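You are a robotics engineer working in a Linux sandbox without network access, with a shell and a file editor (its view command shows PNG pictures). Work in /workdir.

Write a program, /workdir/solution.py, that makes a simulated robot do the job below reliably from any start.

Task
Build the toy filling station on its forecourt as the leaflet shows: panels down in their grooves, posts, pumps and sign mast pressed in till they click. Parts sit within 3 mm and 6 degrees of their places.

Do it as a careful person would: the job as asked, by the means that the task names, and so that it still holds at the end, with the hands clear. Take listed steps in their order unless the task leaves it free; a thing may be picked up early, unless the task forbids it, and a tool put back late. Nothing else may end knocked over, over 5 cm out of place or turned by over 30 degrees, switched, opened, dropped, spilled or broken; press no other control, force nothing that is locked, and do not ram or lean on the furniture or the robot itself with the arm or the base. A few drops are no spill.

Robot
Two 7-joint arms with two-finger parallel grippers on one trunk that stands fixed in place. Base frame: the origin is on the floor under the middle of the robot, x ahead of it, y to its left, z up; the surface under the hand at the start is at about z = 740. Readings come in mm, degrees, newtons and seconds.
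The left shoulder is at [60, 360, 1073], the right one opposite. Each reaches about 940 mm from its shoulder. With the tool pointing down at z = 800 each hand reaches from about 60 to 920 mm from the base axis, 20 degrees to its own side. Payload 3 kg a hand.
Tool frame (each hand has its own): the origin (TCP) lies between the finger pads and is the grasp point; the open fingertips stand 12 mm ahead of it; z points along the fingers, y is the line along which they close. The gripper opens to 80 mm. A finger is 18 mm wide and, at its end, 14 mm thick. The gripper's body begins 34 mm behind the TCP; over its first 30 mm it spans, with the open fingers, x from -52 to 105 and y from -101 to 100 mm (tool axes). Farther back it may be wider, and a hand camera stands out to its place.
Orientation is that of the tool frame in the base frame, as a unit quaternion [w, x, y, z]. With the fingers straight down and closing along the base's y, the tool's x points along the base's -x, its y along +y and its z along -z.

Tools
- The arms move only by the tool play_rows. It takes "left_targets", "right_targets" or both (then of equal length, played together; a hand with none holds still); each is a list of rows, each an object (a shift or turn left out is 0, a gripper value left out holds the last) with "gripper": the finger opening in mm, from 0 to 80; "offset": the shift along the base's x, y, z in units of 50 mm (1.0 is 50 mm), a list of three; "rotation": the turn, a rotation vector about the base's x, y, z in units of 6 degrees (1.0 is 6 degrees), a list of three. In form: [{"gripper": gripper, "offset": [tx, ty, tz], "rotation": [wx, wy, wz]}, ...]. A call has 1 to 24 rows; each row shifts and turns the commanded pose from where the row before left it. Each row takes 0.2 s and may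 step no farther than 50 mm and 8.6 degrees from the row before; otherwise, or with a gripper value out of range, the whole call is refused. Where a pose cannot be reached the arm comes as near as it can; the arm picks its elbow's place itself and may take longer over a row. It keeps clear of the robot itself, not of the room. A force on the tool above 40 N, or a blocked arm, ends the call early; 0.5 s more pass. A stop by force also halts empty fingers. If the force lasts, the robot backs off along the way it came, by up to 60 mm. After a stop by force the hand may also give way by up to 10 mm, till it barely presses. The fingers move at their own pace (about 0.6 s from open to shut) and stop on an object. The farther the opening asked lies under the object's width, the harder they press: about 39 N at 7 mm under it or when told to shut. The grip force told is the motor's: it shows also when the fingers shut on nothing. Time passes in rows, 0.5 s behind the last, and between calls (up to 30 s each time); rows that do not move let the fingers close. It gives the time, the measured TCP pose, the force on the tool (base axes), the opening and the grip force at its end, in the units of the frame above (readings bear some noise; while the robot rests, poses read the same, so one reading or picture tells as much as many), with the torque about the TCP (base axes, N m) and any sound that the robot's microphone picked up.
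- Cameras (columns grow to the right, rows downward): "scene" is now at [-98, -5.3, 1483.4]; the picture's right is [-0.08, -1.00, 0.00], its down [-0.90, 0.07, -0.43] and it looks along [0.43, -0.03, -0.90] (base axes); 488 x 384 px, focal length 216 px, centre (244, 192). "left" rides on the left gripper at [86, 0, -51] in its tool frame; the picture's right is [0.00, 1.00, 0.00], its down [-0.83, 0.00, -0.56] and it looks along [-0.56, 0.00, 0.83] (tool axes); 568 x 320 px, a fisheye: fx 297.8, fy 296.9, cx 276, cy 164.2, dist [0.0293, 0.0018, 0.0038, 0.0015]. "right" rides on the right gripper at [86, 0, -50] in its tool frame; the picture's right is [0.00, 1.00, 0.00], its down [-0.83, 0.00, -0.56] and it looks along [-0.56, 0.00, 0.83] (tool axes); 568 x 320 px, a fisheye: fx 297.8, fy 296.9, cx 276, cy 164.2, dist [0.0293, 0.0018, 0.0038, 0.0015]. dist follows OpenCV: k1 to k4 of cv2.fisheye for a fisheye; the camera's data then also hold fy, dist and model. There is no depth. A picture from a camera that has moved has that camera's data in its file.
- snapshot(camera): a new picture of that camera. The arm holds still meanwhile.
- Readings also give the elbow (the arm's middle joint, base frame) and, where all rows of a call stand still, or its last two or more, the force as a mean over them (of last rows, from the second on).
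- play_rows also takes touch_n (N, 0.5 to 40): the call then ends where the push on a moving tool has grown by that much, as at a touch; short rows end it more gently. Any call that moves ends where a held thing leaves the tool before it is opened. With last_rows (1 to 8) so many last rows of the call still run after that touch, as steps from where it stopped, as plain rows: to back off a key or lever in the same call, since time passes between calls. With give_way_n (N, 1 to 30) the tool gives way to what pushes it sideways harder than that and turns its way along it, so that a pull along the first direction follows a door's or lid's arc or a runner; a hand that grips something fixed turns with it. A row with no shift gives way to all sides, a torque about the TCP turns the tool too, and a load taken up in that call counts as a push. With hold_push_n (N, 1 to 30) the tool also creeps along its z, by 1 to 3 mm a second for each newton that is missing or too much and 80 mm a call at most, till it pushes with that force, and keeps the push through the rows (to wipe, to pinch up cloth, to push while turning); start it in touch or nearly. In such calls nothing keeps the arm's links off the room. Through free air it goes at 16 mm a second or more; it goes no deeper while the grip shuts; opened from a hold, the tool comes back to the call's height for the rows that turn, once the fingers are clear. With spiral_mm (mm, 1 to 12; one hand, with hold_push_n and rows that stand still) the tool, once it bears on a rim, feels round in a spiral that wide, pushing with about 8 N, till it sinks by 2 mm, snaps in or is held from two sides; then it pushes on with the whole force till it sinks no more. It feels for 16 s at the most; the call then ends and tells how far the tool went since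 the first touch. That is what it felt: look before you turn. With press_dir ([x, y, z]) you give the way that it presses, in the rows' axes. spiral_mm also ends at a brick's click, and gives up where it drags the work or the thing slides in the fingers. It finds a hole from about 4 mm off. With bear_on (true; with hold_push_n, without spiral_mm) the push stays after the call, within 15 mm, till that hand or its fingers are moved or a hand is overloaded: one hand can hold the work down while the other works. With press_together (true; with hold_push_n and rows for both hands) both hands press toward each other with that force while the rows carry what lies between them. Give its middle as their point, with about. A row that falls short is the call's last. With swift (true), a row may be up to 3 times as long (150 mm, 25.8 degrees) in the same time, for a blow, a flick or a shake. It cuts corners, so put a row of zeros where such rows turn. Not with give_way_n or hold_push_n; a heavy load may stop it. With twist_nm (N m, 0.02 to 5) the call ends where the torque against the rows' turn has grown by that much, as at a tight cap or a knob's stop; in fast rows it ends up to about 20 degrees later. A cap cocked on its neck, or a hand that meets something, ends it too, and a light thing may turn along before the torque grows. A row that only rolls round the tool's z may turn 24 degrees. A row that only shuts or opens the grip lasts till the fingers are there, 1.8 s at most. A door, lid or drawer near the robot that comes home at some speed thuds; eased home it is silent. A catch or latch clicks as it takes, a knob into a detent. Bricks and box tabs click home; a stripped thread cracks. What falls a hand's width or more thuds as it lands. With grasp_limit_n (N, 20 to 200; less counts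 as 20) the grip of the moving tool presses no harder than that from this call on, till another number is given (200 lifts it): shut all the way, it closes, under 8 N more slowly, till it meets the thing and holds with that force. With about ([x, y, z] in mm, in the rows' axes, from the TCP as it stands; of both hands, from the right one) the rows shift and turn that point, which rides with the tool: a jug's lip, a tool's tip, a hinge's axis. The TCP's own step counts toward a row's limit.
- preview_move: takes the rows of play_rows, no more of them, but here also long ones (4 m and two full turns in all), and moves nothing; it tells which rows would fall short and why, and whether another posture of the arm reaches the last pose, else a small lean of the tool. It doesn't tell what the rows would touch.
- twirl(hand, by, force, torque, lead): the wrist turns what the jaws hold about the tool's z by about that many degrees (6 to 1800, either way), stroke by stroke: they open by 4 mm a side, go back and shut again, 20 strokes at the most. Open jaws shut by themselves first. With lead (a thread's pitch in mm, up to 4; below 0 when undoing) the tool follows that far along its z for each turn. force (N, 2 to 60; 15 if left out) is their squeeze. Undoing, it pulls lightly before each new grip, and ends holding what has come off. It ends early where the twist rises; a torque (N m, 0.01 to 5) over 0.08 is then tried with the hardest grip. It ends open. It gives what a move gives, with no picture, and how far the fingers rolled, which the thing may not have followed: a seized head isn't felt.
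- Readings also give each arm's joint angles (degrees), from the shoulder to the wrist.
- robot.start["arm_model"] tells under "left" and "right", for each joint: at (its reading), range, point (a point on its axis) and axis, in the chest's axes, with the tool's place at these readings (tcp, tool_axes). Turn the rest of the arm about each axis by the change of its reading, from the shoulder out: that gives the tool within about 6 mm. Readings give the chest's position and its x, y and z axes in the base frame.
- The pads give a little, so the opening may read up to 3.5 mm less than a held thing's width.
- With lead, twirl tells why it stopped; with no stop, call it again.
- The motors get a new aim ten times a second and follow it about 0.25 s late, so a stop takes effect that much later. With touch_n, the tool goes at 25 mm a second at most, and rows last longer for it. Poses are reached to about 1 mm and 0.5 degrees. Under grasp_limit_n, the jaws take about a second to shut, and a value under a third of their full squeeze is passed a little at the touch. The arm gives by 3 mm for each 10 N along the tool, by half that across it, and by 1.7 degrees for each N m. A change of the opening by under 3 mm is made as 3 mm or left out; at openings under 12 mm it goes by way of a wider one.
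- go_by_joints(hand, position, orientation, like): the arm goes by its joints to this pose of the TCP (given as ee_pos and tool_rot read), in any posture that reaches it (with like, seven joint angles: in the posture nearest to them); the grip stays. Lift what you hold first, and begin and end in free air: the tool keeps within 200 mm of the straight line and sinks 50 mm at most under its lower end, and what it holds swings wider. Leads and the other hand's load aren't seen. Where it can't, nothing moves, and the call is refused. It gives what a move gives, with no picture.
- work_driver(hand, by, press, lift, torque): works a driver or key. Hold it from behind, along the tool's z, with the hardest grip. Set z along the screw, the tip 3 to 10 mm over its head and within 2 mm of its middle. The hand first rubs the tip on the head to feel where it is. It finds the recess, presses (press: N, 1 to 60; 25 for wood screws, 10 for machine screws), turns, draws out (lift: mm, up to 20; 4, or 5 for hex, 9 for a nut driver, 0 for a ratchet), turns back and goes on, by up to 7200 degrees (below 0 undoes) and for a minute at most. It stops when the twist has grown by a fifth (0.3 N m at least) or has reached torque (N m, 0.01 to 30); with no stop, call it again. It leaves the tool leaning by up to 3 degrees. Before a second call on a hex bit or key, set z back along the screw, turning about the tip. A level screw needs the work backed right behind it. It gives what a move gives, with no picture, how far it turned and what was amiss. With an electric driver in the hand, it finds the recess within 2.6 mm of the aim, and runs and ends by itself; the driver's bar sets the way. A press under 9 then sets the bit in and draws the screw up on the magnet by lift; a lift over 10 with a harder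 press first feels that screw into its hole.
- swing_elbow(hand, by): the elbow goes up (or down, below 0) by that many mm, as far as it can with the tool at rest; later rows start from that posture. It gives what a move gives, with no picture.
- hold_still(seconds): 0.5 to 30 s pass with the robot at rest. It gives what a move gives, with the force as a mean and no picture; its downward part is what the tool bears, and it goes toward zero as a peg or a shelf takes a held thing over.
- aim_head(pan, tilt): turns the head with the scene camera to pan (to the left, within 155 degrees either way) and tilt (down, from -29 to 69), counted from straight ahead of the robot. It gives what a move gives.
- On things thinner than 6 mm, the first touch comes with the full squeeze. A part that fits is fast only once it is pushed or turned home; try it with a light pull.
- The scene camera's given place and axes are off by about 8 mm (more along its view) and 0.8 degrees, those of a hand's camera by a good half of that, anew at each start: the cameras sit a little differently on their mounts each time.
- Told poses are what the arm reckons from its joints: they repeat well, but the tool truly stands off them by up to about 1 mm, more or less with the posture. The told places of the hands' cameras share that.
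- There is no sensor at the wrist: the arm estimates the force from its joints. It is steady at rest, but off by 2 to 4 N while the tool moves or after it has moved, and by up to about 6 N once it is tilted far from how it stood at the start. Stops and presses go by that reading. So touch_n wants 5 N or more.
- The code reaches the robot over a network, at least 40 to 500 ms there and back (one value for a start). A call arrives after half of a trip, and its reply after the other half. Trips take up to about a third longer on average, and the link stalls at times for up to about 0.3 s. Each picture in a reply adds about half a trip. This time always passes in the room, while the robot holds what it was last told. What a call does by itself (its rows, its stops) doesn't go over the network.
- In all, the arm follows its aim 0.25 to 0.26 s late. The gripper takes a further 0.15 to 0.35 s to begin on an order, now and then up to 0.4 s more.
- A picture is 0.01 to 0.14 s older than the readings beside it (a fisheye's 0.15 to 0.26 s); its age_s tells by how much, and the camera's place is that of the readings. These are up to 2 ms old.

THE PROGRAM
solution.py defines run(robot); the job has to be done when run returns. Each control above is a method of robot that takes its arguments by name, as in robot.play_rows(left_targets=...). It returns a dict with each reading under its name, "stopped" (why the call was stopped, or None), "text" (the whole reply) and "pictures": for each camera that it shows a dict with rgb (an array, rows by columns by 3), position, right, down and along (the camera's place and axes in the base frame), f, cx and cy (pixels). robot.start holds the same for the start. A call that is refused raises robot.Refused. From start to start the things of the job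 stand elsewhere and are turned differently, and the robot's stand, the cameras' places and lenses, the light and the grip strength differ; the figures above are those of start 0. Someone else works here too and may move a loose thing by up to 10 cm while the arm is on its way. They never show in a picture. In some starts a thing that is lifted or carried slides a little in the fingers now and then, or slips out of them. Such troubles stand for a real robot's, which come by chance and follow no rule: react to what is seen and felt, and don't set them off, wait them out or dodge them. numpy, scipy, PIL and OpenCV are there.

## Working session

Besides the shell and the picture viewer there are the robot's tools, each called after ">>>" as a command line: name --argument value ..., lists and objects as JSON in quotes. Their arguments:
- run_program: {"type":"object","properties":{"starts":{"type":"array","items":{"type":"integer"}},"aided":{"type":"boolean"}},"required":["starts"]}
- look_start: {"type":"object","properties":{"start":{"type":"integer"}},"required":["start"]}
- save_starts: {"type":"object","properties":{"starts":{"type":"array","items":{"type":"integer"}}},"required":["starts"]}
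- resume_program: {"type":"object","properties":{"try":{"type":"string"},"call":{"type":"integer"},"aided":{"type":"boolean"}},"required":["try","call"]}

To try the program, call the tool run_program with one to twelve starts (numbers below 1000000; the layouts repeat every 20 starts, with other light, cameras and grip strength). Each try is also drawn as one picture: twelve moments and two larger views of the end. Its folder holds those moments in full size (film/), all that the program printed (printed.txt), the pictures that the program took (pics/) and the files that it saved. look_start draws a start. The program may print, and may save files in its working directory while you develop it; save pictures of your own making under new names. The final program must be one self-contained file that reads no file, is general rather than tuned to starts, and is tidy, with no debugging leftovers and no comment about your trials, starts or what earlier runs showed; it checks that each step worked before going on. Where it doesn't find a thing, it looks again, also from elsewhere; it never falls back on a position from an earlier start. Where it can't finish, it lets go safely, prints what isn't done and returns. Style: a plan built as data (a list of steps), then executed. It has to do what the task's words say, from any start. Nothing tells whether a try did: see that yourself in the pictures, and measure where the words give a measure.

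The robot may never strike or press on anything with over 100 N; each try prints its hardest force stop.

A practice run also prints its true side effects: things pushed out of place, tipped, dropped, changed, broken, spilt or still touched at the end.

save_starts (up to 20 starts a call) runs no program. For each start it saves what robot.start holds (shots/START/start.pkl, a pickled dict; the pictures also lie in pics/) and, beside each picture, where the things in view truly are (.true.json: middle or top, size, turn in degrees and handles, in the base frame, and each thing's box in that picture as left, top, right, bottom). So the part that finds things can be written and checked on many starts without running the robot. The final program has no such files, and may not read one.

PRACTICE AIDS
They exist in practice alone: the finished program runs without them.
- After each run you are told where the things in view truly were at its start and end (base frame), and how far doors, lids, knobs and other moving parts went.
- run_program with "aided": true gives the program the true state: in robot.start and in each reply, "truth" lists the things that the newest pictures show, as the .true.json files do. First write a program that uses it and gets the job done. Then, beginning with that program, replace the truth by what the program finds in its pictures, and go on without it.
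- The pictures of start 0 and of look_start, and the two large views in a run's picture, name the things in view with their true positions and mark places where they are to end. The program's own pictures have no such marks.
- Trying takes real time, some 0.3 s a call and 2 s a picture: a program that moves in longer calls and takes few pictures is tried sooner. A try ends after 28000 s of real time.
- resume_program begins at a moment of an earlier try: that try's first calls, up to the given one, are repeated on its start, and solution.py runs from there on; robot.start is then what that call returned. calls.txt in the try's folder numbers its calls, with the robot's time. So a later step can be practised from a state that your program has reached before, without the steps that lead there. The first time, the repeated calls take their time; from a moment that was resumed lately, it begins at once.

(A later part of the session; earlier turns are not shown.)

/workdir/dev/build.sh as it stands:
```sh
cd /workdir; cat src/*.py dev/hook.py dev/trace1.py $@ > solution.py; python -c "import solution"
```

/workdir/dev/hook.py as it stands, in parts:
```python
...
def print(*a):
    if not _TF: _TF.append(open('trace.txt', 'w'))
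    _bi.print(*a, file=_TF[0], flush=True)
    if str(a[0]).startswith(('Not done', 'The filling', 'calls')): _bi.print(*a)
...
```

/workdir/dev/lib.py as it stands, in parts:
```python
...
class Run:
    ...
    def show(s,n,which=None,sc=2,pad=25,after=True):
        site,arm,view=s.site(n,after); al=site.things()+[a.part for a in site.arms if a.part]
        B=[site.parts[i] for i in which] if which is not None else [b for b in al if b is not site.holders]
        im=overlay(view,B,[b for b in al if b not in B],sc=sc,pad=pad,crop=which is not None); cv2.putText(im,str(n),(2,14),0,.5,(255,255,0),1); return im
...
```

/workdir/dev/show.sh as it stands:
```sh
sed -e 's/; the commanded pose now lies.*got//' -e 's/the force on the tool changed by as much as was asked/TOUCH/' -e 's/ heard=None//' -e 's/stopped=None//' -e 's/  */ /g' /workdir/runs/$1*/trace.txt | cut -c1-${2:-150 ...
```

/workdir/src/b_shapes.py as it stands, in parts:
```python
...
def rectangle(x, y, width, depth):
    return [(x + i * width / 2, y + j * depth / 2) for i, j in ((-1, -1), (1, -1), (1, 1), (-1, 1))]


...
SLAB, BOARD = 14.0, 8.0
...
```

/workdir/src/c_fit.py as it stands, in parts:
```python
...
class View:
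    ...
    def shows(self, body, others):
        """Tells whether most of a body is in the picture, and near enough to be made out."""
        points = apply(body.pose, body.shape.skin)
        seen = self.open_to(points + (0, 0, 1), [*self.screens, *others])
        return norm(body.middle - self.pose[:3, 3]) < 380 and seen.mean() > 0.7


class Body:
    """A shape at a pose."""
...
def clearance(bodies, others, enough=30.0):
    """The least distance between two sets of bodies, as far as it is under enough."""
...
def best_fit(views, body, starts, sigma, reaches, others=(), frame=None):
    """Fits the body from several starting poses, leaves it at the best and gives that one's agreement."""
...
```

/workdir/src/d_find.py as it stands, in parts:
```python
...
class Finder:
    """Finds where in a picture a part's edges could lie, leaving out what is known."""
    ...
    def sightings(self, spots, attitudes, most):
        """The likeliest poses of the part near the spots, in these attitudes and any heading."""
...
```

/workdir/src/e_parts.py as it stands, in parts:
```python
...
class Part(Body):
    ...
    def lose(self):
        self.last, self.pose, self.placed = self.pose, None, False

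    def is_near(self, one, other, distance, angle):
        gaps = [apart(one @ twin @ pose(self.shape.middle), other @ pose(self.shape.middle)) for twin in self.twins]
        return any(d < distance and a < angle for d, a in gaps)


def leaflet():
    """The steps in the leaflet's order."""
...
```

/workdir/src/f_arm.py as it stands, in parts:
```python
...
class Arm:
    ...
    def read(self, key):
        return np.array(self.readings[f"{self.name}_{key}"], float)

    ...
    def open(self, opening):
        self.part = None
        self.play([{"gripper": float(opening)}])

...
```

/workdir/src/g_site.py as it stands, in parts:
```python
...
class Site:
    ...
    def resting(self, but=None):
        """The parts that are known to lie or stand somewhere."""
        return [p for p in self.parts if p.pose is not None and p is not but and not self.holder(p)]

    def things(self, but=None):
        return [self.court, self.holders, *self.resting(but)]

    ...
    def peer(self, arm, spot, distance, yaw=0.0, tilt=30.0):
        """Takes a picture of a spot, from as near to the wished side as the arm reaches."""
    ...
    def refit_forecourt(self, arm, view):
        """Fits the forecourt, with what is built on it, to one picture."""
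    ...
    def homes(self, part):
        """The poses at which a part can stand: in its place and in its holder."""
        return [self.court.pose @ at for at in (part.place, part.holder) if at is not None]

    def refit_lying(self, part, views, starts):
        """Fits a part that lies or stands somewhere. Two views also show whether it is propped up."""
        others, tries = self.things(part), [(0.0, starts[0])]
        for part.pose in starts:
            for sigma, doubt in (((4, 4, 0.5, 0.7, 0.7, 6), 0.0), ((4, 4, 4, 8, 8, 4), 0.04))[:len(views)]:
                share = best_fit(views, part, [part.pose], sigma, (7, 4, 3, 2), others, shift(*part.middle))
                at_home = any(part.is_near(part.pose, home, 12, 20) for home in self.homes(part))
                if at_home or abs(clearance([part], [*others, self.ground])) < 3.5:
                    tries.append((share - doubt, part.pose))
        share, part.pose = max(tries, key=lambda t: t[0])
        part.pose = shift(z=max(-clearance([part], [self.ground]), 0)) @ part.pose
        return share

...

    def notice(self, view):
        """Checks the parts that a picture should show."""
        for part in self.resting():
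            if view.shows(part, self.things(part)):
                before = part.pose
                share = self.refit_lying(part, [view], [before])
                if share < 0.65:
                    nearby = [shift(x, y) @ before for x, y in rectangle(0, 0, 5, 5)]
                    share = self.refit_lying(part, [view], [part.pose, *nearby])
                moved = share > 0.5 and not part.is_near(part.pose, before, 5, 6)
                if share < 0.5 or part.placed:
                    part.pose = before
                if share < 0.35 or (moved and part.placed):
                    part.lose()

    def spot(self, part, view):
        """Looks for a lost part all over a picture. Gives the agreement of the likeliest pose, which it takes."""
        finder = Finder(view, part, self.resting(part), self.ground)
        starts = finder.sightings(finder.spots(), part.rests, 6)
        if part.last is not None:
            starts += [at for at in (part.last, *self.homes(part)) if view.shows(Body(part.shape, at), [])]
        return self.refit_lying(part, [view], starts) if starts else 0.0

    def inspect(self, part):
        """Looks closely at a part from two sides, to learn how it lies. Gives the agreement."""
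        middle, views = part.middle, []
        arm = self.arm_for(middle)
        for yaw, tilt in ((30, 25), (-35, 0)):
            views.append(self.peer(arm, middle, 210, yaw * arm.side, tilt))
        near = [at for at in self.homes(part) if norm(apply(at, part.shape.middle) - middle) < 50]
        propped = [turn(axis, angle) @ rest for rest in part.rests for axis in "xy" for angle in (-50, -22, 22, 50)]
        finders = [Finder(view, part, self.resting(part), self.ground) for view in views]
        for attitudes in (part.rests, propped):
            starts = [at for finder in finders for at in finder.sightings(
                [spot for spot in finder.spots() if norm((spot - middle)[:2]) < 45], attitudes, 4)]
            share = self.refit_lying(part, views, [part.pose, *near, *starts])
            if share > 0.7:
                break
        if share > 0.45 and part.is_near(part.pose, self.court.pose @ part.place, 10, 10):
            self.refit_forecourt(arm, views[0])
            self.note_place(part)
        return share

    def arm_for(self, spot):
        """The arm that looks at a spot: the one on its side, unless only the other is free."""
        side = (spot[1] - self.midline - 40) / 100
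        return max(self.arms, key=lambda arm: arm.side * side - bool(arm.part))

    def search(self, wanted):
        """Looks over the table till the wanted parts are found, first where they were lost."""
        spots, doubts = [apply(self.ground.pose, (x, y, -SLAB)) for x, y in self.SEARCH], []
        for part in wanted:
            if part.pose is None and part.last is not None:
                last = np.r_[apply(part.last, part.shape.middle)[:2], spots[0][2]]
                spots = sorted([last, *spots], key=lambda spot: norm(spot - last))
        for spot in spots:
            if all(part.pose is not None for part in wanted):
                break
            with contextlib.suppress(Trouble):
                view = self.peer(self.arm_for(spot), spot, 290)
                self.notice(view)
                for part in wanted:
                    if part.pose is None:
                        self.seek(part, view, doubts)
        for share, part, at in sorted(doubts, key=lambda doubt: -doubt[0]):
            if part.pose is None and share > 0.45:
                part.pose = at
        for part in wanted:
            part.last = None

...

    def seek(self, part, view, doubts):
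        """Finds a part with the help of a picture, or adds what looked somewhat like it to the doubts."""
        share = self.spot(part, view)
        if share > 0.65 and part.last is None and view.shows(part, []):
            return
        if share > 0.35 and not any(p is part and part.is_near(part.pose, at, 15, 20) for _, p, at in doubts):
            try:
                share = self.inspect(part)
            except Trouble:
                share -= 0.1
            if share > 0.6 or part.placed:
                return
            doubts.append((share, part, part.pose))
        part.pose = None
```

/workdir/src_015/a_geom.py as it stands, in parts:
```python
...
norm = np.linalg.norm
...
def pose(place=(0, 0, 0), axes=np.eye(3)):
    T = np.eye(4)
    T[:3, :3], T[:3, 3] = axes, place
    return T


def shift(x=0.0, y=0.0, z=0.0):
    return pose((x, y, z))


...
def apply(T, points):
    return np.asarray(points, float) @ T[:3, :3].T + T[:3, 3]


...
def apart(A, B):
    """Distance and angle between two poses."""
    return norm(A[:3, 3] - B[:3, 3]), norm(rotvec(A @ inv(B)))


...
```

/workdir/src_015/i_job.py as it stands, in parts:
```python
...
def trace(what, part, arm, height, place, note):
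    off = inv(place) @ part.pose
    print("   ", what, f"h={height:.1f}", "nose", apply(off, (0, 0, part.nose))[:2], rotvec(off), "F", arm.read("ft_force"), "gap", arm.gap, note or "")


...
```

```bash
cd /workdir && python - <<'E'
p='src/g_site.py'; s=open(p).read()
old=s[s.index("    def spot(self"):s.index("    def inspect(self")]
s=s.replace(old,"")
old=s[s.index("    def search(self"):]
new='''    def seek(self, part, view, doubts):
        """Finds a part with the help of a picture. What looks only somewhat like it is added to the doubts."""
        finder, unseen = Finder(view, part, self.resting(part), self.ground), part.last is None
        starts = finder.sightings(finder.spots(), part.rests, 6)
        if not unseen:
            starts += [at for at in (part.last, *self.homes(part)) if view.shows(Body(part.shape, at), [])]
        guesses = [(self.refit_lying(part, [view], [at]), part.pose) for at in starts]
        for share, part.pose in sorted(guesses, key=lambda guess: -guess[0])[:3]:
            middle = part.middle
            if unseen and share > 0.6 and view.shows(part, []):
                return
            if share > (0.45 if unseen else 0.3) and all(norm(middle - spot) > 25 for _, _, spot in doubts):
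                with contextlib.suppress(Trouble):
                    share = self.inspect(part)
                    if share > 0.6 or part.placed:
                        return
                    doubts.append((share, part.pose, middle))
        part.pose = None

    def search(self, wanted):
        """Looks over the table till the wanted parts are found, first where they were lost."""
        spots = [apply(self.ground.pose, (x, y, -SLAB)) for x, y in self.SEARCH]
        doubts = {part: [] for part in wanted}
        for part in wanted:
            if part.pose is None and part.last is not None:
                last = np.r_[apply(part.last, part.shape.middle)[:2], spots[0][2]]
                spots = sorted([last, *spots], key=lambda spot: norm(spot - last))
        for spot in spots:
            if all(part.pose is not None for part in wanted):
                break
            with contextlib.suppress(Trouble):
                view = self.peer(self.arm_for(spot), spot, 290)
                self.notice(view)
                for part in wanted:
                    if part.pose is None:
                        self.seek(part, view, doubts[part])
        for part in wanted:
            share, at, _ = max(doubts[part], key=lambda doubt: doubt[0], default=(0, None, None))
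            part.pose, part.last = at if part.pose is None and share > 0.45 else part.pose, None

    def review(self):
        """Looks the finished station over from both sides."""
        for arm in self.arms:
            view = self.peer(arm, self.court.middle, 280, -25 * arm.side)
            self.refit_forecourt(arm, view)
            self.notice(view)


'''
s=s.replace(old,new)
open(p,'w').write(s)
E
sh dev/build.sh dev/drop.py && cat > /tmp/a.py <<'E'
exec(open('/workdir/dev/lib.py').read())
import time
KEY = dict(zip([p.name for p in leaflet()], ['post']*4+['wall','window','door','roof','mast','red toy','green toy','ramp']))
from collections import defaultdict
S=defaultdict(list)
for r in sys.argv[1:]:
    R=Run(r)
    for n in R.snaps[12:]:
        site,arm,v=R.site(n,False)
        if any(a.part for a in site.arms): continue
        for p in site.resting():
            if v.shows(p,site.things(p)):
                b=p.pose; sh=sh0=site.refit_lying(p,[v],[b])
                if sh<0.65: sh=site.refit_lying(p,[v],[p.pose,*[shift(x,y)@b for x,y in rectangle(0,0,5,5)]])
                d,a=apart(p.pose@pose(p.shape.middle),b@pose(p.shape.middle))
                S[p.name.split()[0] if 'post' in p.name else p.name,p.placed].append((sh,d,a))
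                if sh<0.4 or (p.placed and (d>4 or a>5)): print(r,n,p.name,p.placed,round(sh0,2),round(sh,2),round(d,1),round(a,1),round(norm(p.middle-v.pose[:3,3])))
                p.pose=b
for k in sorted(S): print(k,len(S[k]),np.percentile(np.array(S[k])[:,0],[0,10,50,90]).round(2),np.array(S[k])[:,1:].max(0).round(1))
E
python /tmp/a.py 015_start2{4,5,6,8} > /tmp/o1 & python /tmp/a.py 015_start3{0,1,2,3} >/tmp/o2 ; wait; cat /tmp/o1 /tmp/o2
```

```text
015_start24 498 post 2 True 0.8 0.8 2.2 8.7 350
015_start24 542 sign mast True 0.63 0.65 5.2 5.9 209
015_start26 197 post 3 True 0.86 0.86 1.6 6.2 251
015_start26 532 sign mast True 0.61 0.62 2.4 6.1 216
015_start28 180 post 3 True 0.78 0.78 2.8 6.2 238
015_start28 517 post 2 True 0.86 0.86 1.4 9.3 359
('blue window', False) 13 [0.63 0.66 0.79 0.87] [3.  1.5]
('blue window', True) 3 [0.69 0.7  0.72 0.81] [0.8 0.7]
('green pump', False) 23 [0.65 0.73 0.76 0.84] [1.9 1.7]
('green pump', True) 4 [0.75 0.75 0.76 0.84] [2.3 1. ]
('post', False) 67 [0.53 0.63 0.7  0.79] [5.2 9.5]
('post', True) 100 [0.51 0.63 0.75 0.84] [2.8 9.3]
('ramp', False) 29 [0.66 0.68 0.73 0.78] [1.5 0.6]
('red door', False) 29 [0.66 0.76 0.84 0.89] [5.1 1.2]
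('red pump', False) 24 [0.69 0.71 0.75 0.85] [1.9 1.9]
('red pump', True) 5 [0.82 0.82 0.83 0.85] [1.7 2.8]
('roof', False) 10 [0.8  0.81 0.9  0.91] [1.8 0.4]
('roof', True) 8 [0.69 0.74 0.79 0.83] [2.8 1.1]
('sign mast', False) 23 [0.46 0.54 0.65 0.78] [6.9 8.7]
('sign mast', True) 10 [0.62 0.63 0.68 0.75] [5.2 6.1]
('yellow wall', False) 16 [0.69 0.79 0.85 0.9 ] [2.9 0.9]
015_start30 169 post 1 True 0.79 0.79 4.5 2.0 334
015_start30 239 post 2 True 0.62 0.65 4.9 1.9 183
015_start30 595 roof True 0.63 0.65 5.3 0.8 285
015_start30 595 sign mast True 0.54 0.57 6.0 2.1 356
015_start30 595 red pump True 0.78 0.78 4.9 2.6 302
015_start30 595 green pump True 0.84 0.84 4.5 2.2 321
015_start31 190 post 3 True 0.88 0.88 1.9 7.1 244
015_start31 324 post 2 True 0.18 0.24 4.9 2.3 200
015_start31 324 post 3 True 0.24 0.25 3.8 7.1 181
015_start31 324 post 4 True 0.21 0.28 4.1 0.9 182
015_start31 324 blue window True 0.0 0.0 0.0 0.0 188
015_start31 324 red door True 0.18 0.2 2.9 0.2 177
015_start31 340 blue window True 0.37 0.39 0.3 2.3 294
015_start31 345 post 2 True 0.3 0.35 2.3 2.2 256
015_start31 345 post 4 True 0.31 0.32 0.4 2.1 237
015_start31 345 blue window True 0.0 0.0 0.0 0.0 261
015_start31 345 red door True 0.21 0.23 2.8 0.3 244
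015_start31 366 post 1 True 0.44 0.5 2.5 11.0 240
015_start31 366 post 2 True 0.25 0.25 3.9 0.3 279
015_start32 116 post 1 True 0.72 0.72 4.4 1.4 357
015_start32 228 post 3 True 0.7 0.7 1.3 7.4 370
015_start32 379 post 4 True 0.74 0.74 4.5 4.7 366
015_start32 434 post 4 True 0.72 0.72 5.0 4.1 372
015_start32 552 sign mast True 0.78 0.78 7.2 1.2 347
015_start32 552 red pump True 0.81 0.81 6.5 3.2 295
015_start32 552 green pump True 0.89 0.89 5.4 1.2 312
015_start33 115 post 1 True 0.81 0.81 0.8 9.1 364
015_start33 199 post 1 True 0.59 0.76 6.8 0.4 238
015_start33 199 post 3 True 0.83 0.83 5.1 5.7 251
015_start33 437 green pump False 0.0 0.0 0.0 0.0 149
015_start33 494 post 2 True 0.88 0.88 1.1 9.2 360
('blue window', False) 19 [0.5  0.67 0.85 0.88] [2.5 3.2]
('blue window', True) 7 [0.   0.   0.78 0.85] [0.6 2.3]
('green pump', False) 29 [0.   0.68 0.79 0.84] [2.3 1.5]
('green pump', True) 3 [0.84 0.84 0.84 0.88] [5.4 2.2]
('post', False) 63 [0.53 0.62 0.71 0.8 ] [ 3.  10.5]
('post', True) 152 [0.24 0.62 0.74 0.84] [ 6.8 11. ]
('ramp', False) 31 [0.65 0.69 0.76 0.82] [3.7 1.1]
('red door', False) 33 [0.72 0.76 0.85 0.89] [3.5 1.7]
('red door', True) 2 [0.2  0.2  0.21 0.23] [2.9 0.3]
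('red pump', False) 19 [0.65 0.67 0.78 0.82] [2.5 3.5]
('red pump', True) 6 [0.78 0.8  0.83 0.85] [6.5 3.2]
('roof', False) 14 [0.78 0.81 0.88 0.91] [3.8 0.9]
('roof', True) 5 [0.65 0.69 0.76 0.83] [5.3 0.8]
('sign mast', False) 19 [0.57 0.61 0.7  0.83] [4.7 2.3]
('sign mast', True) 11 [0.53 0.57 0.72 0.78] [7.2 2.5]
('yellow wall', False) 18 [0.79 0.81 0.84 0.9 ] [4.7 1.3]
```

```bash
cd /workdir && python - <<'E'
p='src/g_site.py'; s=open(p).read()
old=s[s.index("    def notice(self"):s.index("    def inspect(self")]
new='''    def notice(self, view, placed=False):
        """Checks the parts that wait their turn, or else the placed ones, against a picture."""
        for part in self.resting():
            if part.placed == placed and view.shows(part, self.things(part)):
                before = part.pose
                share = self.refit_lying(part, [view], [before])
                if share < 0.65:
                    nearby = [shift(x, y) @ before for x, y in rectangle(0, 0, 5, 5)]
                    share = self.refit_lying(part, [view], [part.pose, *nearby])
                astray = placed and not part.is_near(part.pose, before, 4, 6)
                if share < 0.5 or placed:
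                    part.pose = before
                if share < 0.35 or astray:
                    part.lose()

'''
s=s.replace(old,new)
s=s.replace("""            self.refit_forecourt(arm, view)
            self.notice(view)
""","""            self.refit_forecourt(arm, view)
            self.notice(view, placed=True)
""")
old=s[s.index("        for part.pose in starts:\n            for sigma, doubt"):s.index("        share, part.pose = max(tries")]
new='''        for part.pose in starts:
            at_home = any(part.is_near(part.pose, home, 12, 20) for home in self.homes(part))
            level, free = (4, 4, 0.5, 0.7, 0.7, 0.7 if at_home else 6), (4, 4, 4, 8, 8, 4)
            for sigma, doubt in ((level, 0.0), (free, 0.04))[:len(views)]:
                share = best_fit(views, part, [part.pose], sigma, (7, 4, 3, 2), others, shift(*part.middle))
                if at_home or abs(clearance([part], [*others, self.ground])) < 3.5:
                    tries.append((share - doubt, part.pose))
'''
s=s.replace(old,new)
open(p,'w').write(s)
E
sed -i "s/^_trace(Arm, 'go_by_joints'.*/_trace(Arm, 'go_by_joints', lambda r, a, t, q: f'{a.name} {r} {np.round(t[:3,3])} elbow {a.read(\"elbow\")}')/" dev/trace1.py; sh dev/build.sh dev/drop.py
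```

```text
(no output)
```

>>> run_program --starts '[100,101,102,103]' --aided true

```text
start 100: the program ran to its end; ended at 1304 s after 712 calls; force stops 0; side effects: none; picture: runs/016_start100/film.png
truly, at the start (base frame, mm): red door panel middle [450.0, 200.0, 782.0], turned -90.0 degrees; blue window panel middle [450.0, 300.0, 782.0], turned -90.0 degrees; yellow wall panel middle [535.0, 200.0, 782.0], turned -90.0 degrees; red shop roof middle [485.0, -409.0, 762.0], turned 171.0 degrees; black toy ramp middle [304.0, 7.0, 758.0], turned -175.0 degrees; grooved post middle [360.0, 175.0, 792.0], turned -90.0 degrees; grooved post middle [360.0, 230.0, 792.0], turned -90.0 degrees; grooved post middle [360.0, 285.0, 792.0], turned -90.0 degrees; grooved post middle [360.0, 340.0, 792.0], turned -90.0 degrees; red toy fuel pump middle [533.0, -190.0, 762.0], turned -87.0 degrees; green toy fuel pump middle [333.0, -182.0, 758.0], turned 80.0 degrees; yellow sign mast middle [489.0, -195.0, 755.0], turned -158.0 degrees; filling station leaflet middle [757.0, -16.0, 873.0], turned -98.0 degrees; toy forecourt middle [455.0, -16.0, 755.0], turned -90.0 degrees; filling station kit board middle [440.0, -30.0, 752.0], turned -90.0 degrees; red t-shirt middle [733.0, 451.0, 772.0], its own corners (two of the hem, then the upper outer ends) [[654.0, 446.0, 741.0], [726.0, 456.0, 741.0], [782.0, 353.0, 741.0], [678.0, 528.0, 741.0]], the middle of its top edge [816.0, 429.0, 745.0], 20% lying open
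truly, at the end (base frame, mm): red door panel middle [460.0, 56.0, 796.0], turned -90.0 degrees; blue window panel middle [495.0, 91.0, 796.0], turned 0.0 degrees; yellow wall panel middle [499.0, 143.0, 758.0], turned -179.0 degrees; red shop roof middle [495.0, 55.0, 846.0], turned 90.0 degrees; black toy ramp middle [414.0, -154.0, 758.0], turned -90.0 degrees; grooved post middle [532.0, 92.0, 796.0], turned 90.0 degrees; grooved post middle [532.0, 20.0, 796.0], turned -89.0 degrees; grooved post middle [460.0, 92.0, 796.0], turned -90.0 degrees; grooved post middle [460.0, 20.0, 796.0], turned -90.0 degrees; red toy fuel pump middle [478.0, -40.0, 784.0], turned -90.0 degrees; green toy fuel pump middle [478.0, -96.0, 784.0], turned 90.0 degrees; yellow sign mast middle [528.0, -96.0, 805.0], turned 90.0 degrees; blue plug middle [487.0, 662.0, 746.0], turned -90.0 degrees; red t-shirt middle [733.0, 451.0, 772.0], its own corners (two of the hem, then the upper outer ends) [[654.0, 446.0, 741.0], [726.0, 456.0, 741.0], [782.0, 353.0, 741.0], [678.0, 528.0, 741.0]], the middle of its top edge [816.0, 429.0, 745.0], 20% lying open; blue lead middle [371.0, 685.0, 742.0]; blue plug middle [487.0, 708.0, 746.0], turned -90.0 degrees
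Not done: yellow wall
calls 712 cpu 213 wall 1643

start 101: the program ran to its end; ended at 1499 s after 743 calls; force stops 0; side effects: none; picture: runs/016_start101/film.png
truly, at the start (base frame, mm): red door panel middle [700.0, 250.0, 782.0], turned -90.0 degrees; blue window panel middle [700.0, 350.0, 782.0], turned -90.0 degrees; yellow wall panel middle [785.0, 250.0, 782.0], turned -90.0 degrees; red shop roof middle [591.0, -345.0, 762.0], turned 72.0 degrees; black toy ramp middle [704.0, -189.0, 758.0], turned -172.0 degrees; grooved post middle [610.0, 225.0, 792.0], turned -90.0 degrees; grooved post middle [610.0, 280.0, 792.0], turned -90.0 degrees; grooved post middle [610.0, 335.0, 792.0], turned -90.0 degrees; grooved post middle [610.0, 390.0, 792.0], turned -90.0 degrees; red toy fuel pump middle [665.0, -253.0, 758.0], turned -180.0 degrees; green toy fuel pump middle [785.0, -136.0, 758.0], turned -97.0 degrees; yellow sign mast middle [668.0, -109.0, 755.0], turned 91.0 degrees; toy forecourt middle [705.0, 34.0, 755.0], turned -90.0 degrees; filling station kit board middle [690.0, 20.0, 752.0], turned -90.0 degrees; filling station leaflet middle [999.0, 100.0, 873.0], turned -86.0 degrees
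truly, at the end (base frame, mm): red door panel middle [709.0, 105.0, 797.0], turned -90.0 degrees; blue window panel middle [663.0, 339.0, 761.0], turned -111.0 degrees; yellow wall panel middle [781.0, 106.0, 796.0], turned -90.0 degrees; red shop roof middle [746.0, 106.0, 846.0], turned 90.0 degrees; black toy ramp middle [665.0, -103.0, 758.0], turned -90.0 degrees; grooved post middle [781.0, 70.0, 796.0], turned -90.0 degrees; grooved post middle [668.0, 282.0, 756.0], turned -4.0 degrees; grooved post middle [709.0, 70.0, 796.0], turned -90.0 degrees; red toy fuel pump middle [728.0, 10.0, 784.0], turned -90.0 degrees; green toy fuel pump middle [728.0, -46.0, 784.0], turned -89.0 degrees; yellow sign mast middle [778.0, -46.0, 805.0], turned 90.0 degrees
Not done: post 3, blue window
calls 743 cpu 275 wall 1828

start 102: the program ran to its end; ended at 4242 s after 1519 calls; force stops 8, the hardest at 45 N; side effects: none; picture: runs/016_start102/film.png
truly, at the start (base frame, mm): red door panel middle [600.0, 250.0, 782.0], turned -90.0 degrees; blue window panel middle [600.0, 350.0, 782.0], turned -90.0 degrees; yellow wall panel middle [685.0, 250.0, 782.0], turned -90.0 degrees; red shop roof middle [704.0, -347.0, 762.0], turned -56.0 degrees; black toy ramp middle [426.0, -217.0, 758.0], turned 99.0 degrees; grooved post middle [510.0, 225.0, 792.0], turned -90.0 degrees; grooved post middle [510.0, 280.0, 792.0], turned -90.0 degrees; grooved post middle [510.0, 335.0, 792.0], turned -90.0 degrees; grooved post middle [510.0, 390.0, 792.0], turned -90.0 degrees; red toy fuel pump middle [549.0, -252.0, 758.0], turned -44.0 degrees; green toy fuel pump middle [549.0, -152.0, 758.0], turned -178.0 degrees; yellow sign mast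 middle [658.0, -242.0, 755.0], turned -175.0 degrees; toy forecourt middle [605.0, 34.0, 755.0], turned -90.0 degrees; filling station kit board middle [590.0, 20.0, 752.0], turned -90.0 degrees
truly, at the end (base frame, mm): red door panel middle [610.0, 106.0, 796.0], turned -90.0 degrees; blue window panel middle [645.0, 141.0, 796.0], turned 0.0 degrees; yellow wall panel middle [682.0, 106.0, 796.0], turned -90.0 degrees; red shop roof middle [646.0, 106.0, 846.0], turned -90.0 degrees; black toy ramp middle [564.0, -103.0, 758.0], turned -90.0 degrees; grooved post middle [682.0, 142.0, 796.0], turned -90.0 degrees; grooved post middle [682.0, 70.0, 796.0], turned -90.0 degrees; grooved post middle [593.0, 173.0, 791.0], turned -90.0 degrees; grooved post middle [610.0, 70.0, 796.0], turned -90.0 degrees; red toy fuel pump middle [628.0, 10.0, 784.0], turned 90.0 degrees; green toy fuel pump middle [628.0, -46.0, 784.0], turned 90.0 degrees; yellow sign mast middle [641.0, 58.0, 819.0], turned -94.0 degrees; blue lead middle [520.0, 735.0, 742.0]; blue plug middle [637.0, 712.0, 746.0], turned -90.0 degrees
Not done: post 3, sign mast
calls 1519 cpu 1398 wall 4445

start 103: the program ran to its end; ended at 1612 s after 781 calls; force stops 0; side effects: none; picture: runs/016_start103/film.png
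truly, at the start (base frame, mm): red door panel middle [500.0, 150.0, 782.0], turned -90.0 degrees; blue window panel middle [500.0, 250.0, 782.0], turned -90.0 degrees; yellow wall panel middle [585.0, 150.0, 782.0], turned -90.0 degrees; red shop roof middle [626.0, -449.0, 762.0], turned -21.0 degrees; black toy ramp middle [325.0, -241.0, 758.0], turned 21.0 degrees; grooved post middle [410.0, 125.0, 792.0], turned -90.0 degrees; grooved post middle [410.0, 180.0, 792.0], turned -90.0 degrees; grooved post middle [410.0, 235.0, 792.0], turned -90.0 degrees; grooved post middle [410.0, 290.0, 792.0], turned -90.0 degrees; red toy fuel pump middle [609.0, -244.0, 758.0], turned -123.0 degrees; green toy fuel pump middle [419.0, -253.0, 758.0], turned -76.0 degrees; yellow sign mast middle [540.0, -280.0, 755.0], turned 140.0 degrees; filling station leaflet middle [799.0, 19.0, 873.0], turned -89.0 degrees; toy forecourt middle [505.0, -66.0, 755.0], turned -90.0 degrees; red t-shirt middle [783.0, 401.0, 772.0], its own corners (two of the hem, then the upper outer ends) [[704.0, 396.0, 741.0], [776.0, 406.0, 741.0], [832.0, 303.0, 741.0], [728.0, 478.0, 741.0]], the middle of its top edge [866.0, 379.0, 745.0], 20% lying open; filling station kit board middle [490.0, -80.0, 752.0], turned -90.0 degrees
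truly, at the end (base frame, mm): red door panel middle [509.0, 6.0, 796.0], turned -90.0 degrees; blue window panel middle [545.0, 42.0, 796.0], turned 0.0 degrees; yellow wall panel middle [581.0, 6.0, 796.0], turned -90.0 degrees; red shop roof middle [544.0, 6.0, 846.0], turned 90.0 degrees; black toy ramp middle [325.0, -241.0, 758.0], turned 21.0 degrees; grooved post middle [581.0, 42.0, 796.0], turned -89.0 degrees; grooved post middle [581.0, -30.0, 796.0], turned -90.0 degrees; grooved post middle [509.0, 42.0, 796.0], turned -90.0 degrees; grooved post middle [509.0, -30.0, 796.0], turned 180.0 degrees; red toy fuel pump middle [527.0, -90.0, 784.0], turned -90.0 degrees; green toy fuel pump middle [527.0, -146.0, 784.0], turned -90.0 degrees; yellow sign mast middle [577.0, -146.0, 805.0], turned -90.0 degrees; blue plug middle [537.0, 612.0, 746.0], turned -90.0 degrees; blue lead middle [421.0, 635.0, 742.0]; blue plug middle [537.0, 658.0, 746.0], turned -90.0 degrees; red t-shirt middle [783.0, 401.0, 772.0], its own corners (two of the hem, then the upper outer ends) [[704.0, 396.0, 741.0], [776.0, 406.0, 741.0], [832.0, 303.0, 741.0], [728.0, 478.0, 741.0]], the middle of its top edge [866.0, 379.0, 745.0], 20% lying open
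solution.py:1673: RuntimeWarning: invalid value encountered in arccos
  return f'{np.round(p.middle)} err {norm(p.middle - t["centre"]):.0f} tilt {np.degrees(np.arccos(p.pose[2,2])):.0f}/{t["tilt"]}'
Not done: ramp
calls 781 cpu 254 wall 1953
```

```bash
cd /workdir && cat > dev/drops.sh <<'E'
sh dev/show.sh $1 ${2:-130} | awk '/^==/{on=0} /FORCED|slipped/{on=1} on' | grep -v "push h\|vantage\|heard=snap\|refit_forecourt\|slipped out\|LOST"
E
sh dev/drops.sh 016_start100 | head -60; echo; sh dev/drops.sh 016_start101 | head -90
```

```text
 [75] FORCED DROP post 1
 [77] play_rows heard=thud
 [81] refit_lying post 1 0.48 v=1 n=1 [289. 309. 755.] err 84 tilt 90/0 d=317
 [81] refit_lying post 1 0.48 v=1 n=1 [286. 327. 755.] err 84 tilt 90/0 d=325
 [81] refit_lying post 1 0.46 v=1 n=1 [288. 287. 755.] err 81 tilt 90/0 d=308
 [81] refit_lying post 1 0.50 v=1 n=1 [288. 304. 755.] err 83 tilt 90/0 d=315
 [81] refit_lying post 1 0.51 v=1 n=1 [288. 285. 755.] err 81 tilt 90/0 d=307
 [81] refit_lying post 1 0.00 v=1 n=1 [360. 175. 919.] err 138 tilt 0/0 d=120
 [81] refit_lying post 1 0.41 v=1 n=1 [356. 175. 792.] err 55 tilt 1/0 d=246
 [87] refit_lying post 1 0.78 v=2 n=9 [315. 148. 760.] err 1 tilt 97/96 d=215
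 [87] route 6.4s r w16.0 at[ 0. -6. 13.] lean3 yaw-142 c1.7+0.8 -> l w16.0 at[ 0. 0. 59.] lean0 yaw-89 c0.1+0.0 meet [436. -70. 93
 [93] refit_lying post 2 0.63 v=1 n=5 [359. 231. 792.] err 1 tilt 0/0 d=88
 [99] route 5.4s -> l w16.0 at[ 0. 0. 59.] lean0 yaw-89 c0.1+0.0 meet [436. -70. 936.]
 [106] held 0.82/91 moved [-2.41 0.6 0.88 0.13 -0.84 0.28] gap 15.2
 [123] held 0.69/60 0.68/142 moved [-1.39 -0.04 -0.02 0.04 0.24 0.09] gap 16.0
 [136] sits [-0.03 0. 0.66 -0.06 -0.21 -0.22]
 [275] FORCED DROP yellow wall
 [281] refit_lying yellow wall 0.00 v=1 n=1 [499. 142. 749.] err 9 tilt 90/90 d=290
 [281] refit_lying yellow wall 0.00 v=1 n=1 [499. 144. 749.] err 9 tilt 90/90 d=291
 [281] refit_lying yellow wall 0.46 v=1 n=1 [496. 139. 749.] err 11 tilt 90/90 d=290
 [281] refit_lying yellow wall 0.00 v=1 n=1 [503. 148. 749.] err 11 tilt 90/90 d=291
 [281] refit_lying yellow wall 0.00 v=1 n=1 [483. 142. 749.] err 18 tilt 90/90 d=292
 [281] refit_lying yellow wall 0.00 v=1 n=1 [499. 157. 749.] err 17 tilt 90/90 d=293
 [281] refit_lying yellow wall 0.00 v=1 n=1 [532. 103. 910.] err 161 tilt 1/90 d=127
 [281] refit_lying yellow wall 0.00 v=1 n=1 [531. 55. 796.] err 101 tilt 0/90 d=245
 [281] refit_lying yellow wall 0.00 v=1 n=1 [536. 199. 782.] err 71 tilt 0/90 d=272
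 [287] refit_lying yellow wall 0.90 v=2 n=9 [499. 142. 759.] err 1 tilt 89/90 d=217
 [287] NO ROUTE
yellow wall: no way was found to take hold of it
 [290] refit_lying yellow wall 0.54 v=1 n=1 [500. 141. 749.] err 9 tilt 90/90 d=289
 [290] refit_lying yellow wall 0.00 v=1 n=1 [501. 143. 749.] err 9 tilt 90/90 d=289
 [290] refit_lying yellow wall 0.00 v=1 n=1 [501. 147. 749.] err 10 tilt 90/90 d=289
 [290] refit_lying yellow wall 0.00 v=1 n=1 [502. 136. 749.] err 12 tilt 90/90 d=289
 [290] refit_lying yellow wall 0.00 v=1 n=1 [501. 136. 749.] err 12 tilt 90/90 d=289
 [290] refit_lying yellow wall 0.00 v=1 n=1 [499. 147. 749.] err 10 tilt 90/90 d=289
 [290] refit_lying yellow wall 0.00 v=1 n=1 [531. 55. 796.] err 101 tilt 0/90 d=261
 [290] refit_lying yellow wall 0.00 v=1 n=1 [536. 199. 782.] err 71 tilt 0/90 d=267
 [296] refit_lying yellow wall 0.92 v=2 n=9 [499. 142. 759.] err 1 tilt 89/90 d=217
 [296] NO ROUTE
yellow wall: no way was found to take hold of it
 [299] refit_lying yellow wall 0.00 v=1 n=1 [501. 148. 749.] err 11 tilt 90/90 d=289
 [299] refit_lying yellow wall 0.00 v=1 n=1 [501. 136. 749.] err 12 tilt 90/90 d=289
 [299] refit_lying yellow wall 0.00 v=1 n=1 [501. 148. 749.] err 11 tilt 90/90 d=289
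 [299] refit_lying yellow wall 0.00 v=1 n=1 [499. 142. 749.] err 9 tilt 90/90 d=289
 [299] refit_lying yellow wall 0.00 v=1 n=1 [501. 144. 749.] err 10 tilt 90/90 d=289
 [299] refit_lying yellow wall 0.00 v=1 n=1 [501. 136. 749.] err 12 tilt 90/90 d=289
 [299] refit_lying yellow wall 0.00 v=1 n=1 [531. 55. 796.] err 101 tilt 0/90 d=261
 [299] refit_lying yellow wall 0.00 v=1 n=1 [536. 199. 782.] err 71 tilt 0/90 d=267
 [305] refit_lying yellow wall 0.92 v=2 n=9 [499. 142. 759.] err 1 tilt 89/90 d=217
 [305] NO ROUTE
yellow wall: no way was found to take hold of it
 [308] refit_lying yellow wall 0.00 v=1 n=1 [501. 148. 749.] err 11 tilt 90/90 d=289
 [308] refit_lying yellow wall 0.00 v=1 n=1 [501. 135. 749.] err 13 tilt 90/90 d=289
 [308] refit_lying yellow wall 0.00 v=1 n=1 [501. 148. 749.] err 11 tilt 90/90 d=289
 [308] refit_lying yellow wall 0.00 v=1 n=1 [501. 135. 749.] err 13 tilt 90/90 d=289
 [308] refit_lying yellow wall 0.00 v=1 n=1 [501. 144. 749.] err 10 tilt 90/90 d=289
 [308] refit_lying yellow wall 0.00 v=1 n=1 [501. 139. 749.] err 10 tilt 90/90 d=289
 [308] refit_lying yellow wall 0.00 v=1 n=1 [531. 55. 796.] err 101 tilt 0/90 d=261
 [308] refit_lying yellow wall 0.00 v=1 n=1 [536. 199. 782.] err 71 tilt 0/90 d=267
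 [314] refit_lying yellow wall 0.93 v=2 n=9 [499. 142. 759.] err 1 tilt 89/90 d=217

 [101] FORCED DROP post 2
 [107] refit_lying post 4 0.35 v=1 n=1 [615. 394. 791.] err 7 tilt 2/0 d=270
 [107] refit_lying post 4 0.76 v=1 n=5 [609. 390. 791.] err 1 tilt 0/0 d=268
 [107] refit_lying post 2 0.51 v=1 n=1 [537. 348. 754.] err 83 tilt 90/0 d=294
 [107] refit_lying post 2 0.47 v=1 n=1 [535. 362. 754.] err 88 tilt 90/0 d=298
 [107] refit_lying post 2 0.51 v=1 n=1 [538. 337. 754.] err 82 tilt 90/0 d=291
 [107] refit_lying post 2 0.46 v=1 n=1 [538. 339. 754.] err 82 tilt 90/0 d=292
 [107] refit_lying post 2 0.46 v=1 n=1 [533. 387. 754.] err 86 tilt 90/0 d=306
 [107] refit_lying post 2 0.43 v=1 n=1 [534. 394. 754.] err 85 tilt 90/0 d=308
 [107] refit_lying post 2 0.00 v=1 n=1 [610. 280. 885.] err 93 tilt 1/0 d=152
 [113] refit_lying post 2 0.67 v=2 n=10 [610. 280. 792.] err 0 tilt 0/0 d=209
 [113] refit_lying post 2 0.67 v=2 n=10 [610. 280. 792.] err 0 tilt 0/0 d=209
 [113] route 1.7s l w16.0 at[ 0. 0. 59.] lean0 yaw0 c0.1+0.0 -> l w16.0 at[ 0. 0. 59.] lean0 yaw0 c0.5+0.0 
 [116] refit_lying post 4 0.64 v=1 n=5 [610. 390. 791.] err 1 tilt 1/0 d=190
 [131] held 0.82/96 0.59/119 moved [ 0.12 0.44 -0.01 0.36 -0.33 0.02] gap 15.7
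 [146] sits [-0.07 0.15 0.07 0.14 -0.06 0.88]
 [157] FORCED DROP post 3
 [159] play_rows heard=thud
 [163] refit_lying post 4 0.73 v=1 n=5 [609. 388. 792.] err 2 tilt 3/0 d=257
 [163] refit_lying post 3 0.55 v=1 n=1 [538. 359. 754.] err 86 tilt 90/0 d=294
 [163] refit_lying post 3 0.48 v=1 n=1 [536. 348. 754.] err 94 tilt 90/0 d=293
 [163] refit_lying post 3 0.47 v=1 n=1 [536. 363. 754.] err 87 tilt 90/0 d=295
 [163] refit_lying post 3 0.46 v=1 n=1 [532. 380. 754.] err 87 tilt 90/0 d=300
 [163] refit_lying post 3 0.00 v=1 n=1 [626. 303. 919.] err 154 tilt 1/0 d=118
 [163] refit_lying post 3 0.17 v=1 n=1 [713. 146. 795.] err 68 tilt 1/0 d=308
 [163] refit_lying post 3 0.30 v=1 n=1 [608. 332. 791.] err 58 tilt 1/0 d=245
 [169] refit_lying post 3 0.82 v=2 n=9 [668. 281. 755.] err 1 tilt 90/90 d=219
 [169] NO ROUTE
post 3: no way was found to take hold of it
 [172] refit_lying red door 0.63 v=1 n=5 [700. 250. 781.] err 1 tilt 0/0 d=262
 [172] refit_lying post 3 0.59 v=1 n=1 [667. 280. 754.] err 3 tilt 90/90 d=282
 [172] refit_lying post 3 0.53 v=1 n=1 [535. 338. 755.] err 99 tilt 89/0 d=308
 [172] refit_lying post 3 0.51 v=1 n=1 [535. 364. 754.] err 88 tilt 90/0 d=313
 [172] refit_lying post 3 0.39 v=1 n=1 [537. 340. 754.] err 97 tilt 90/0 d=307
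 [172] refit_lying post 3 0.19 v=1 n=1 [711. 146. 795.] err 70 tilt 0/0 d=285
 [172] refit_lying post 3 0.28 v=1 n=1 [612. 332. 791.] err 58 tilt 2/0 d=251
 [178] refit_lying post 3 0.81 v=2 n=9 [668. 281. 755.] err 1 tilt 90/90 d=220
 [178] NO ROUTE
post 3: no way was found to take hold of it
 [181] refit_lying post 3 0.53 v=1 n=1 [667. 280. 754.] err 3 tilt 90/90 d=282
 [181] refit_lying post 3 0.51 v=1 n=1 [536. 375. 754.] err 84 tilt 90/0 d=315
 [181] refit_lying post 3 0.43 v=1 n=1 [536. 380. 755.] err 83 tilt 89/0 d=316
 [181] refit_lying post 3 0.51 v=1 n=1 [535. 337. 755.] err 99 tilt 89/0 d=307
 [181] refit_lying post 3 0.20 v=1 n=1 [712. 138. 795.] err 69 tilt 0/0 d=289
 [181] refit_lying post 3 0.26 v=1 n=1 [607. 332. 791.] err 58 tilt 2/0 d=252
 [187] refit_lying post 3 0.81 v=2 n=9 [668. 281. 755.] err 1 tilt 90/90 d=219
 [187] NO ROUTE
post 3: no way was found to take hold of it
 [190] refit_lying post 3 0.55 v=1 n=1 [667. 280. 754.] err 3 tilt 90/90 d=281
 [190] refit_lying post 3 0.51 v=1 n=1 [535. 338. 754.] err 98 tilt 90/0 d=306
 [190] refit_lying post 3 0.58 v=1 n=1 [535. 347. 754.] err 94 tilt 90/0 d=308
 [190] refit_lying post 3 0.47 v=1 n=1 [536. 382. 754.] err 84 tilt 90/0 d=317
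 [190] refit_lying post 3 0.59 v=1 n=1 [535. 365. 754.] err 87 tilt 90/0 d=312
 [190] refit_lying post 3 0.15 v=1 n=1 [712. 146. 795.] err 69 tilt 0/0 d=284
 [190] refit_lying post 3 0.28 v=1 n=1 [613. 332. 791.] err 58 tilt 1/0 d=250
 [196] refit_lying post 3 0.78 v=2 n=9 [668. 281. 755.] err 1 tilt 90/90 d=219
 [196] NO ROUTE
post 3: no way was found to take hold of it
 [199] refit_lying post 3 0.52 v=1 n=1 [535. 362. 754.] err 89 tilt 90/0 d=312
 [199] refit_lying post 3 0.51 v=1 n=1 [536. 383. 754.] err 84 tilt 90/0 d=318
 [199] refit_lying post 3 0.51 v=1 n=1 [535. 339. 754.] err 98 tilt 90/0 d=307
 [199] refit_lying post 3 0.37 v=1 n=1 [670. 280. 754.] err 4 tilt 90/90 d=282
 [199] refit_lying post 3 0.19 v=1 n=1 [712. 146. 795.] err 69 tilt 0/0 d=286
 [199] refit_lying post 3 0.26 v=1 n=1 [607. 332. 791.] err 58 tilt 2/0 d=252
 [205] refit_lying post 3 0.79 v=2 n=9 [668. 281. 755.] err 1 tilt 90/90 d=219
 [205] NO ROUTE
post 3: no way was found to take hold of it
 [208] refit_lying red door 0.67 v=1 n=5 [700. 250. 781.] err 1 tilt 0/0 d=262
 [208] refit_lying post 3 0.53 v=1 n=1 [535. 371. 754.] err 86 tilt 90/0 d=316
 [208] refit_lying post 3 0.46 v=1 n=1 [535. 382. 754.] err 85 tilt 90/0 d=319
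 [208] refit_lying post 3 0.51 v=1 n=1 [535. 345. 754.] err 95 tilt 90/0 d=310
 [208] refit_lying post 3 0.56 v=1 n=1 [535. 347. 754.] err 94 tilt 90/0 d=310
 [208] refit_lying post 3 0.16 v=1 n=1 [712. 146. 795.] err 69 tilt 0/0 d=285
 [208] refit_lying post 3 0.26 v=1 n=1 [607. 332. 791.] err 58 tilt 2/0 d=253
 [214] refit_lying post 3 0.81 v=2 n=9 [668. 281. 755.] err 2 tilt 90/90 d=220
STEP FAILED post 3
 [295] FORCED DROP blue window
 [297] play_rows heard=thud
 [301] refit_lying post 3 0.64 v=1 n=5 [668. 281. 755.] err 1 tilt 89/90 d=280
 [301] refit_lying blue window 0.00 v=1 n=1 [666. 337. 748.] err 13 tilt 90/100 d=281
 [301] refit_lying blue window 0.44 v=1 n=1 [662. 339. 748.] err 13 tilt 90/100 d=281
 [301] refit_lying blue window 0.00 v=1 n=1 [670. 335. 748.] err 15 tilt 90/100 d=282
 [301] refit_lying blue window 0.00 v=1 n=1 [658. 341. 748.] err 14 tilt 90/100 d=281
 [301] refit_lying blue window 0.00 v=1 n=1 [658. 341. 748.] err 14 tilt 90/100 d=281
 [301] refit_lying blue window 0.00 v=1 n=1 [670. 335. 748.] err 15 tilt 90/100 d=282
 [301] refit_lying blue window 0.00 v=1 n=1 [703. 332. 910.] err 154 tilt 0/100 d=137
 [301] refit_lying blue window 0.00 v=1 n=1 [745. 142. 796.] err 216 tilt 0/100 d=322
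 [301] refit_lying blue window 0.02 v=1 n=1 [699. 350. 782.] err 43 tilt 0/100 d=255
 [307] refit_lying blue window 0.75 v=2 n=9 [663. 338. 761.] err 1 tilt 100/100 d=214
 [307] NO ROUTE
```

```bash
cd /workdir && cat > dev/brief.py <<'E'
"""One line for each step of a run that did not go smoothly."""
import sys,glob,re,collections
for d in sorted(glob.glob(f'/workdir/runs/{sys.argv[1]}*')):
    T=open(d+'/trace.txt').read(); print('#',d.split('/')[-1],T.strip().split('\n')[-2][:90],'|',T.strip().split('\n')[-1])
    for block in T.split('\n== '):
        L=block.split('\n'); name=re.sub(r' [\d.]+$','',L[0]) if not L[0].startswith(' ') else 'survey'; ev=[]; first=None
        pushes=sum('push h=' in l and 'STOP' in l for l in L); looks=sum(' held ' in l and 'moved' in l for l in L)
        for l in L[1:]:
            n=re.search(r'\[(\d+)\]',l); n=n and n.group(1)
            if 'FORCED' in l: ev.append(f'DROP@{n}')
            elif l.startswith(name+':'): ev.append(l[len(name)+2:][:34])
            elif 'STEP FAILED' in l: ev.append('FAILED')
            elif 'detour' in l: ev.append(f'detour@{n}')
            elif 'pop' in l: ev.append(f'pop@{n}')
            elif 'blocked' in l: ev.append(f'blocked@{n}')
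            elif 'force on the tool rose' in l or 'above 40' in l: ev.append(f'force@{n}')
            elif 'LOST' in l and not l.split('LOST ')[1].startswith(name): ev.append(f'lost {l.split("LOST ")[1]}@{n}')
            elif ' v=2 ' in l: ev.append('insp '+re.search(r'([\d.]+) v=2',l).group(1)+(' e'+re.search(r'err (\d+)',l).group(1) if 'err' in l else ''))
            elif 'Traceback' in l: ev.append('CRASH')
            elif l.startswith('   [') and re.search(r'\] (shove|nudge|stand|drag)',l): ev.append(re.search(r'\] (\w+)',l).group(1)+f'@{n}')
        out=[]
        for e in ev:
            k=re.sub(r'@\d+','',e) if not e.startswith('insp') else 'insp'+('+' if float(e.split()[1])>0.6 else '-')
            for o in out:
                if o[0]==k: o[2]+=1; break
            else: out.append([k,e,1])
        if out or looks>2: print('  ',name+':','; '.join(e+(f' x{c}' if c>1 else '') for _,e,c in out),f'(looks {looks}, stops {pushes})')
E
python dev/brief.py 016
```

```text
# 016_start100 Not done: yellow wall | calls 712 cpu 213 wall 1643
   survey: insp 0.73 e1 x3 (looks 0, stops 0)
   post 1: DROP@75; it slipped out of the fingers; insp 0.78 e1 (looks 2, stops 0)
   post 3: the left arm can't reach there; insp 0.76 e1 (looks 2, stops 0)
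   yellow wall: DROP@275; it slipped out of the fingers; insp 0.90 e1 x6; no way was found to take hold of i x5; FAILED (looks 0, stops 0)
   red door: DROP@372 (looks 2, stops 0)
   roof: DROP@423; it slipped out of the fingers; insp 0.80 e1 (looks 1, stops 0)
   green pump: DROP@579; it slipped out of the fingers; insp 0.84 e1 (looks 4, stops 0)
# 016_start101 Not done: post 3, blue window | calls 743 cpu 275 wall 1828
   survey: insp 0.86 e1 (looks 0, stops 0)
   post 2: DROP@101; it slipped out of the fingers; insp 0.67 e0 x2 (looks 1, stops 0)
   post 3: DROP@157; it slipped out of the fingers; insp 0.82 e1 x6; no way was found to take hold of i x5; FAILED (looks 0, stops 0)
   blue window: DROP@295; it slipped out of the fingers; insp 0.75 e1 x6; no way was found to take hold of i x5; FAILED (looks 0, stops 0)
   red door: DROP@360; it slipped out of the fingers; insp 0.83 e1 (looks 1, stops 0)
   roof: DROP@420; it slipped out of the fingers; lost sign mast placed=False@426; insp 0.88 e2 x2 (looks 1, stops 0)
   sign mast: it slipped out of the fingers; insp 0.68 e2 x2 (looks 2, stops 0)
   red pump:  (looks 4, stops 0)
   ramp:  (looks 3, stops 0)
# 016_start102 Not done: post 3, sign mast | calls 1519 cpu 1398 wall 4445
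   survey: insp 0.76 e0 (looks 0, stops 0)
   post 3: DROP@140; it slipped out of the fingers; insp 0.46 e85 x156; the fingers did not get hold of it; no way was found to take hold of i x4; FAILED (looks 0, stops 0)
   yellow wall: DROP@1063; it slipped out of the fingers; insp 0.89 e1 (looks 1, stops 0)
   red door: DROP@1154; it slipped out of the fingers; insp 0.19 e399 x2; insp 0.89 e1 (looks 1, stops 0)
   sign mast: it slipped out of the fingers; insp 0.00 e66 x10; FAILED (looks 1, stops 0)
   red pump: DROP@1374; it slipped out of the fingers; insp 0.77 e0 (looks 2, stops 0)
   ramp: DROP@1494; it slipped out of the fingers; insp 0.74 e0 (looks 0, stops 0)
# 016_start103 Not done: ramp | calls 781 cpu 254 wall 1953
   post 3: DROP@153; it slipped out of the fingers; insp 0.76 e1 (looks 1, stops 0)
   post 4: DROP@210; it slipped out of the fingers; insp 0.83 e2 x3; no way was found to take hold of i x2 (looks 2, stops 0)
   red door: DROP@365 (looks 2, stops 0)
   roof: DROP@414; it slipped out of the fingers; insp 0.88 e2 (looks 1, stops 0)
   sign mast: DROP@473; it slipped out of the fingers; insp 0.82 e2 (looks 2, stops 0)
   green pump:  (looks 3, stops 0)
   ramp: the right arm can't reach there; insp 0.22 e412 x8; FAILED (looks 0, stops 0)
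```

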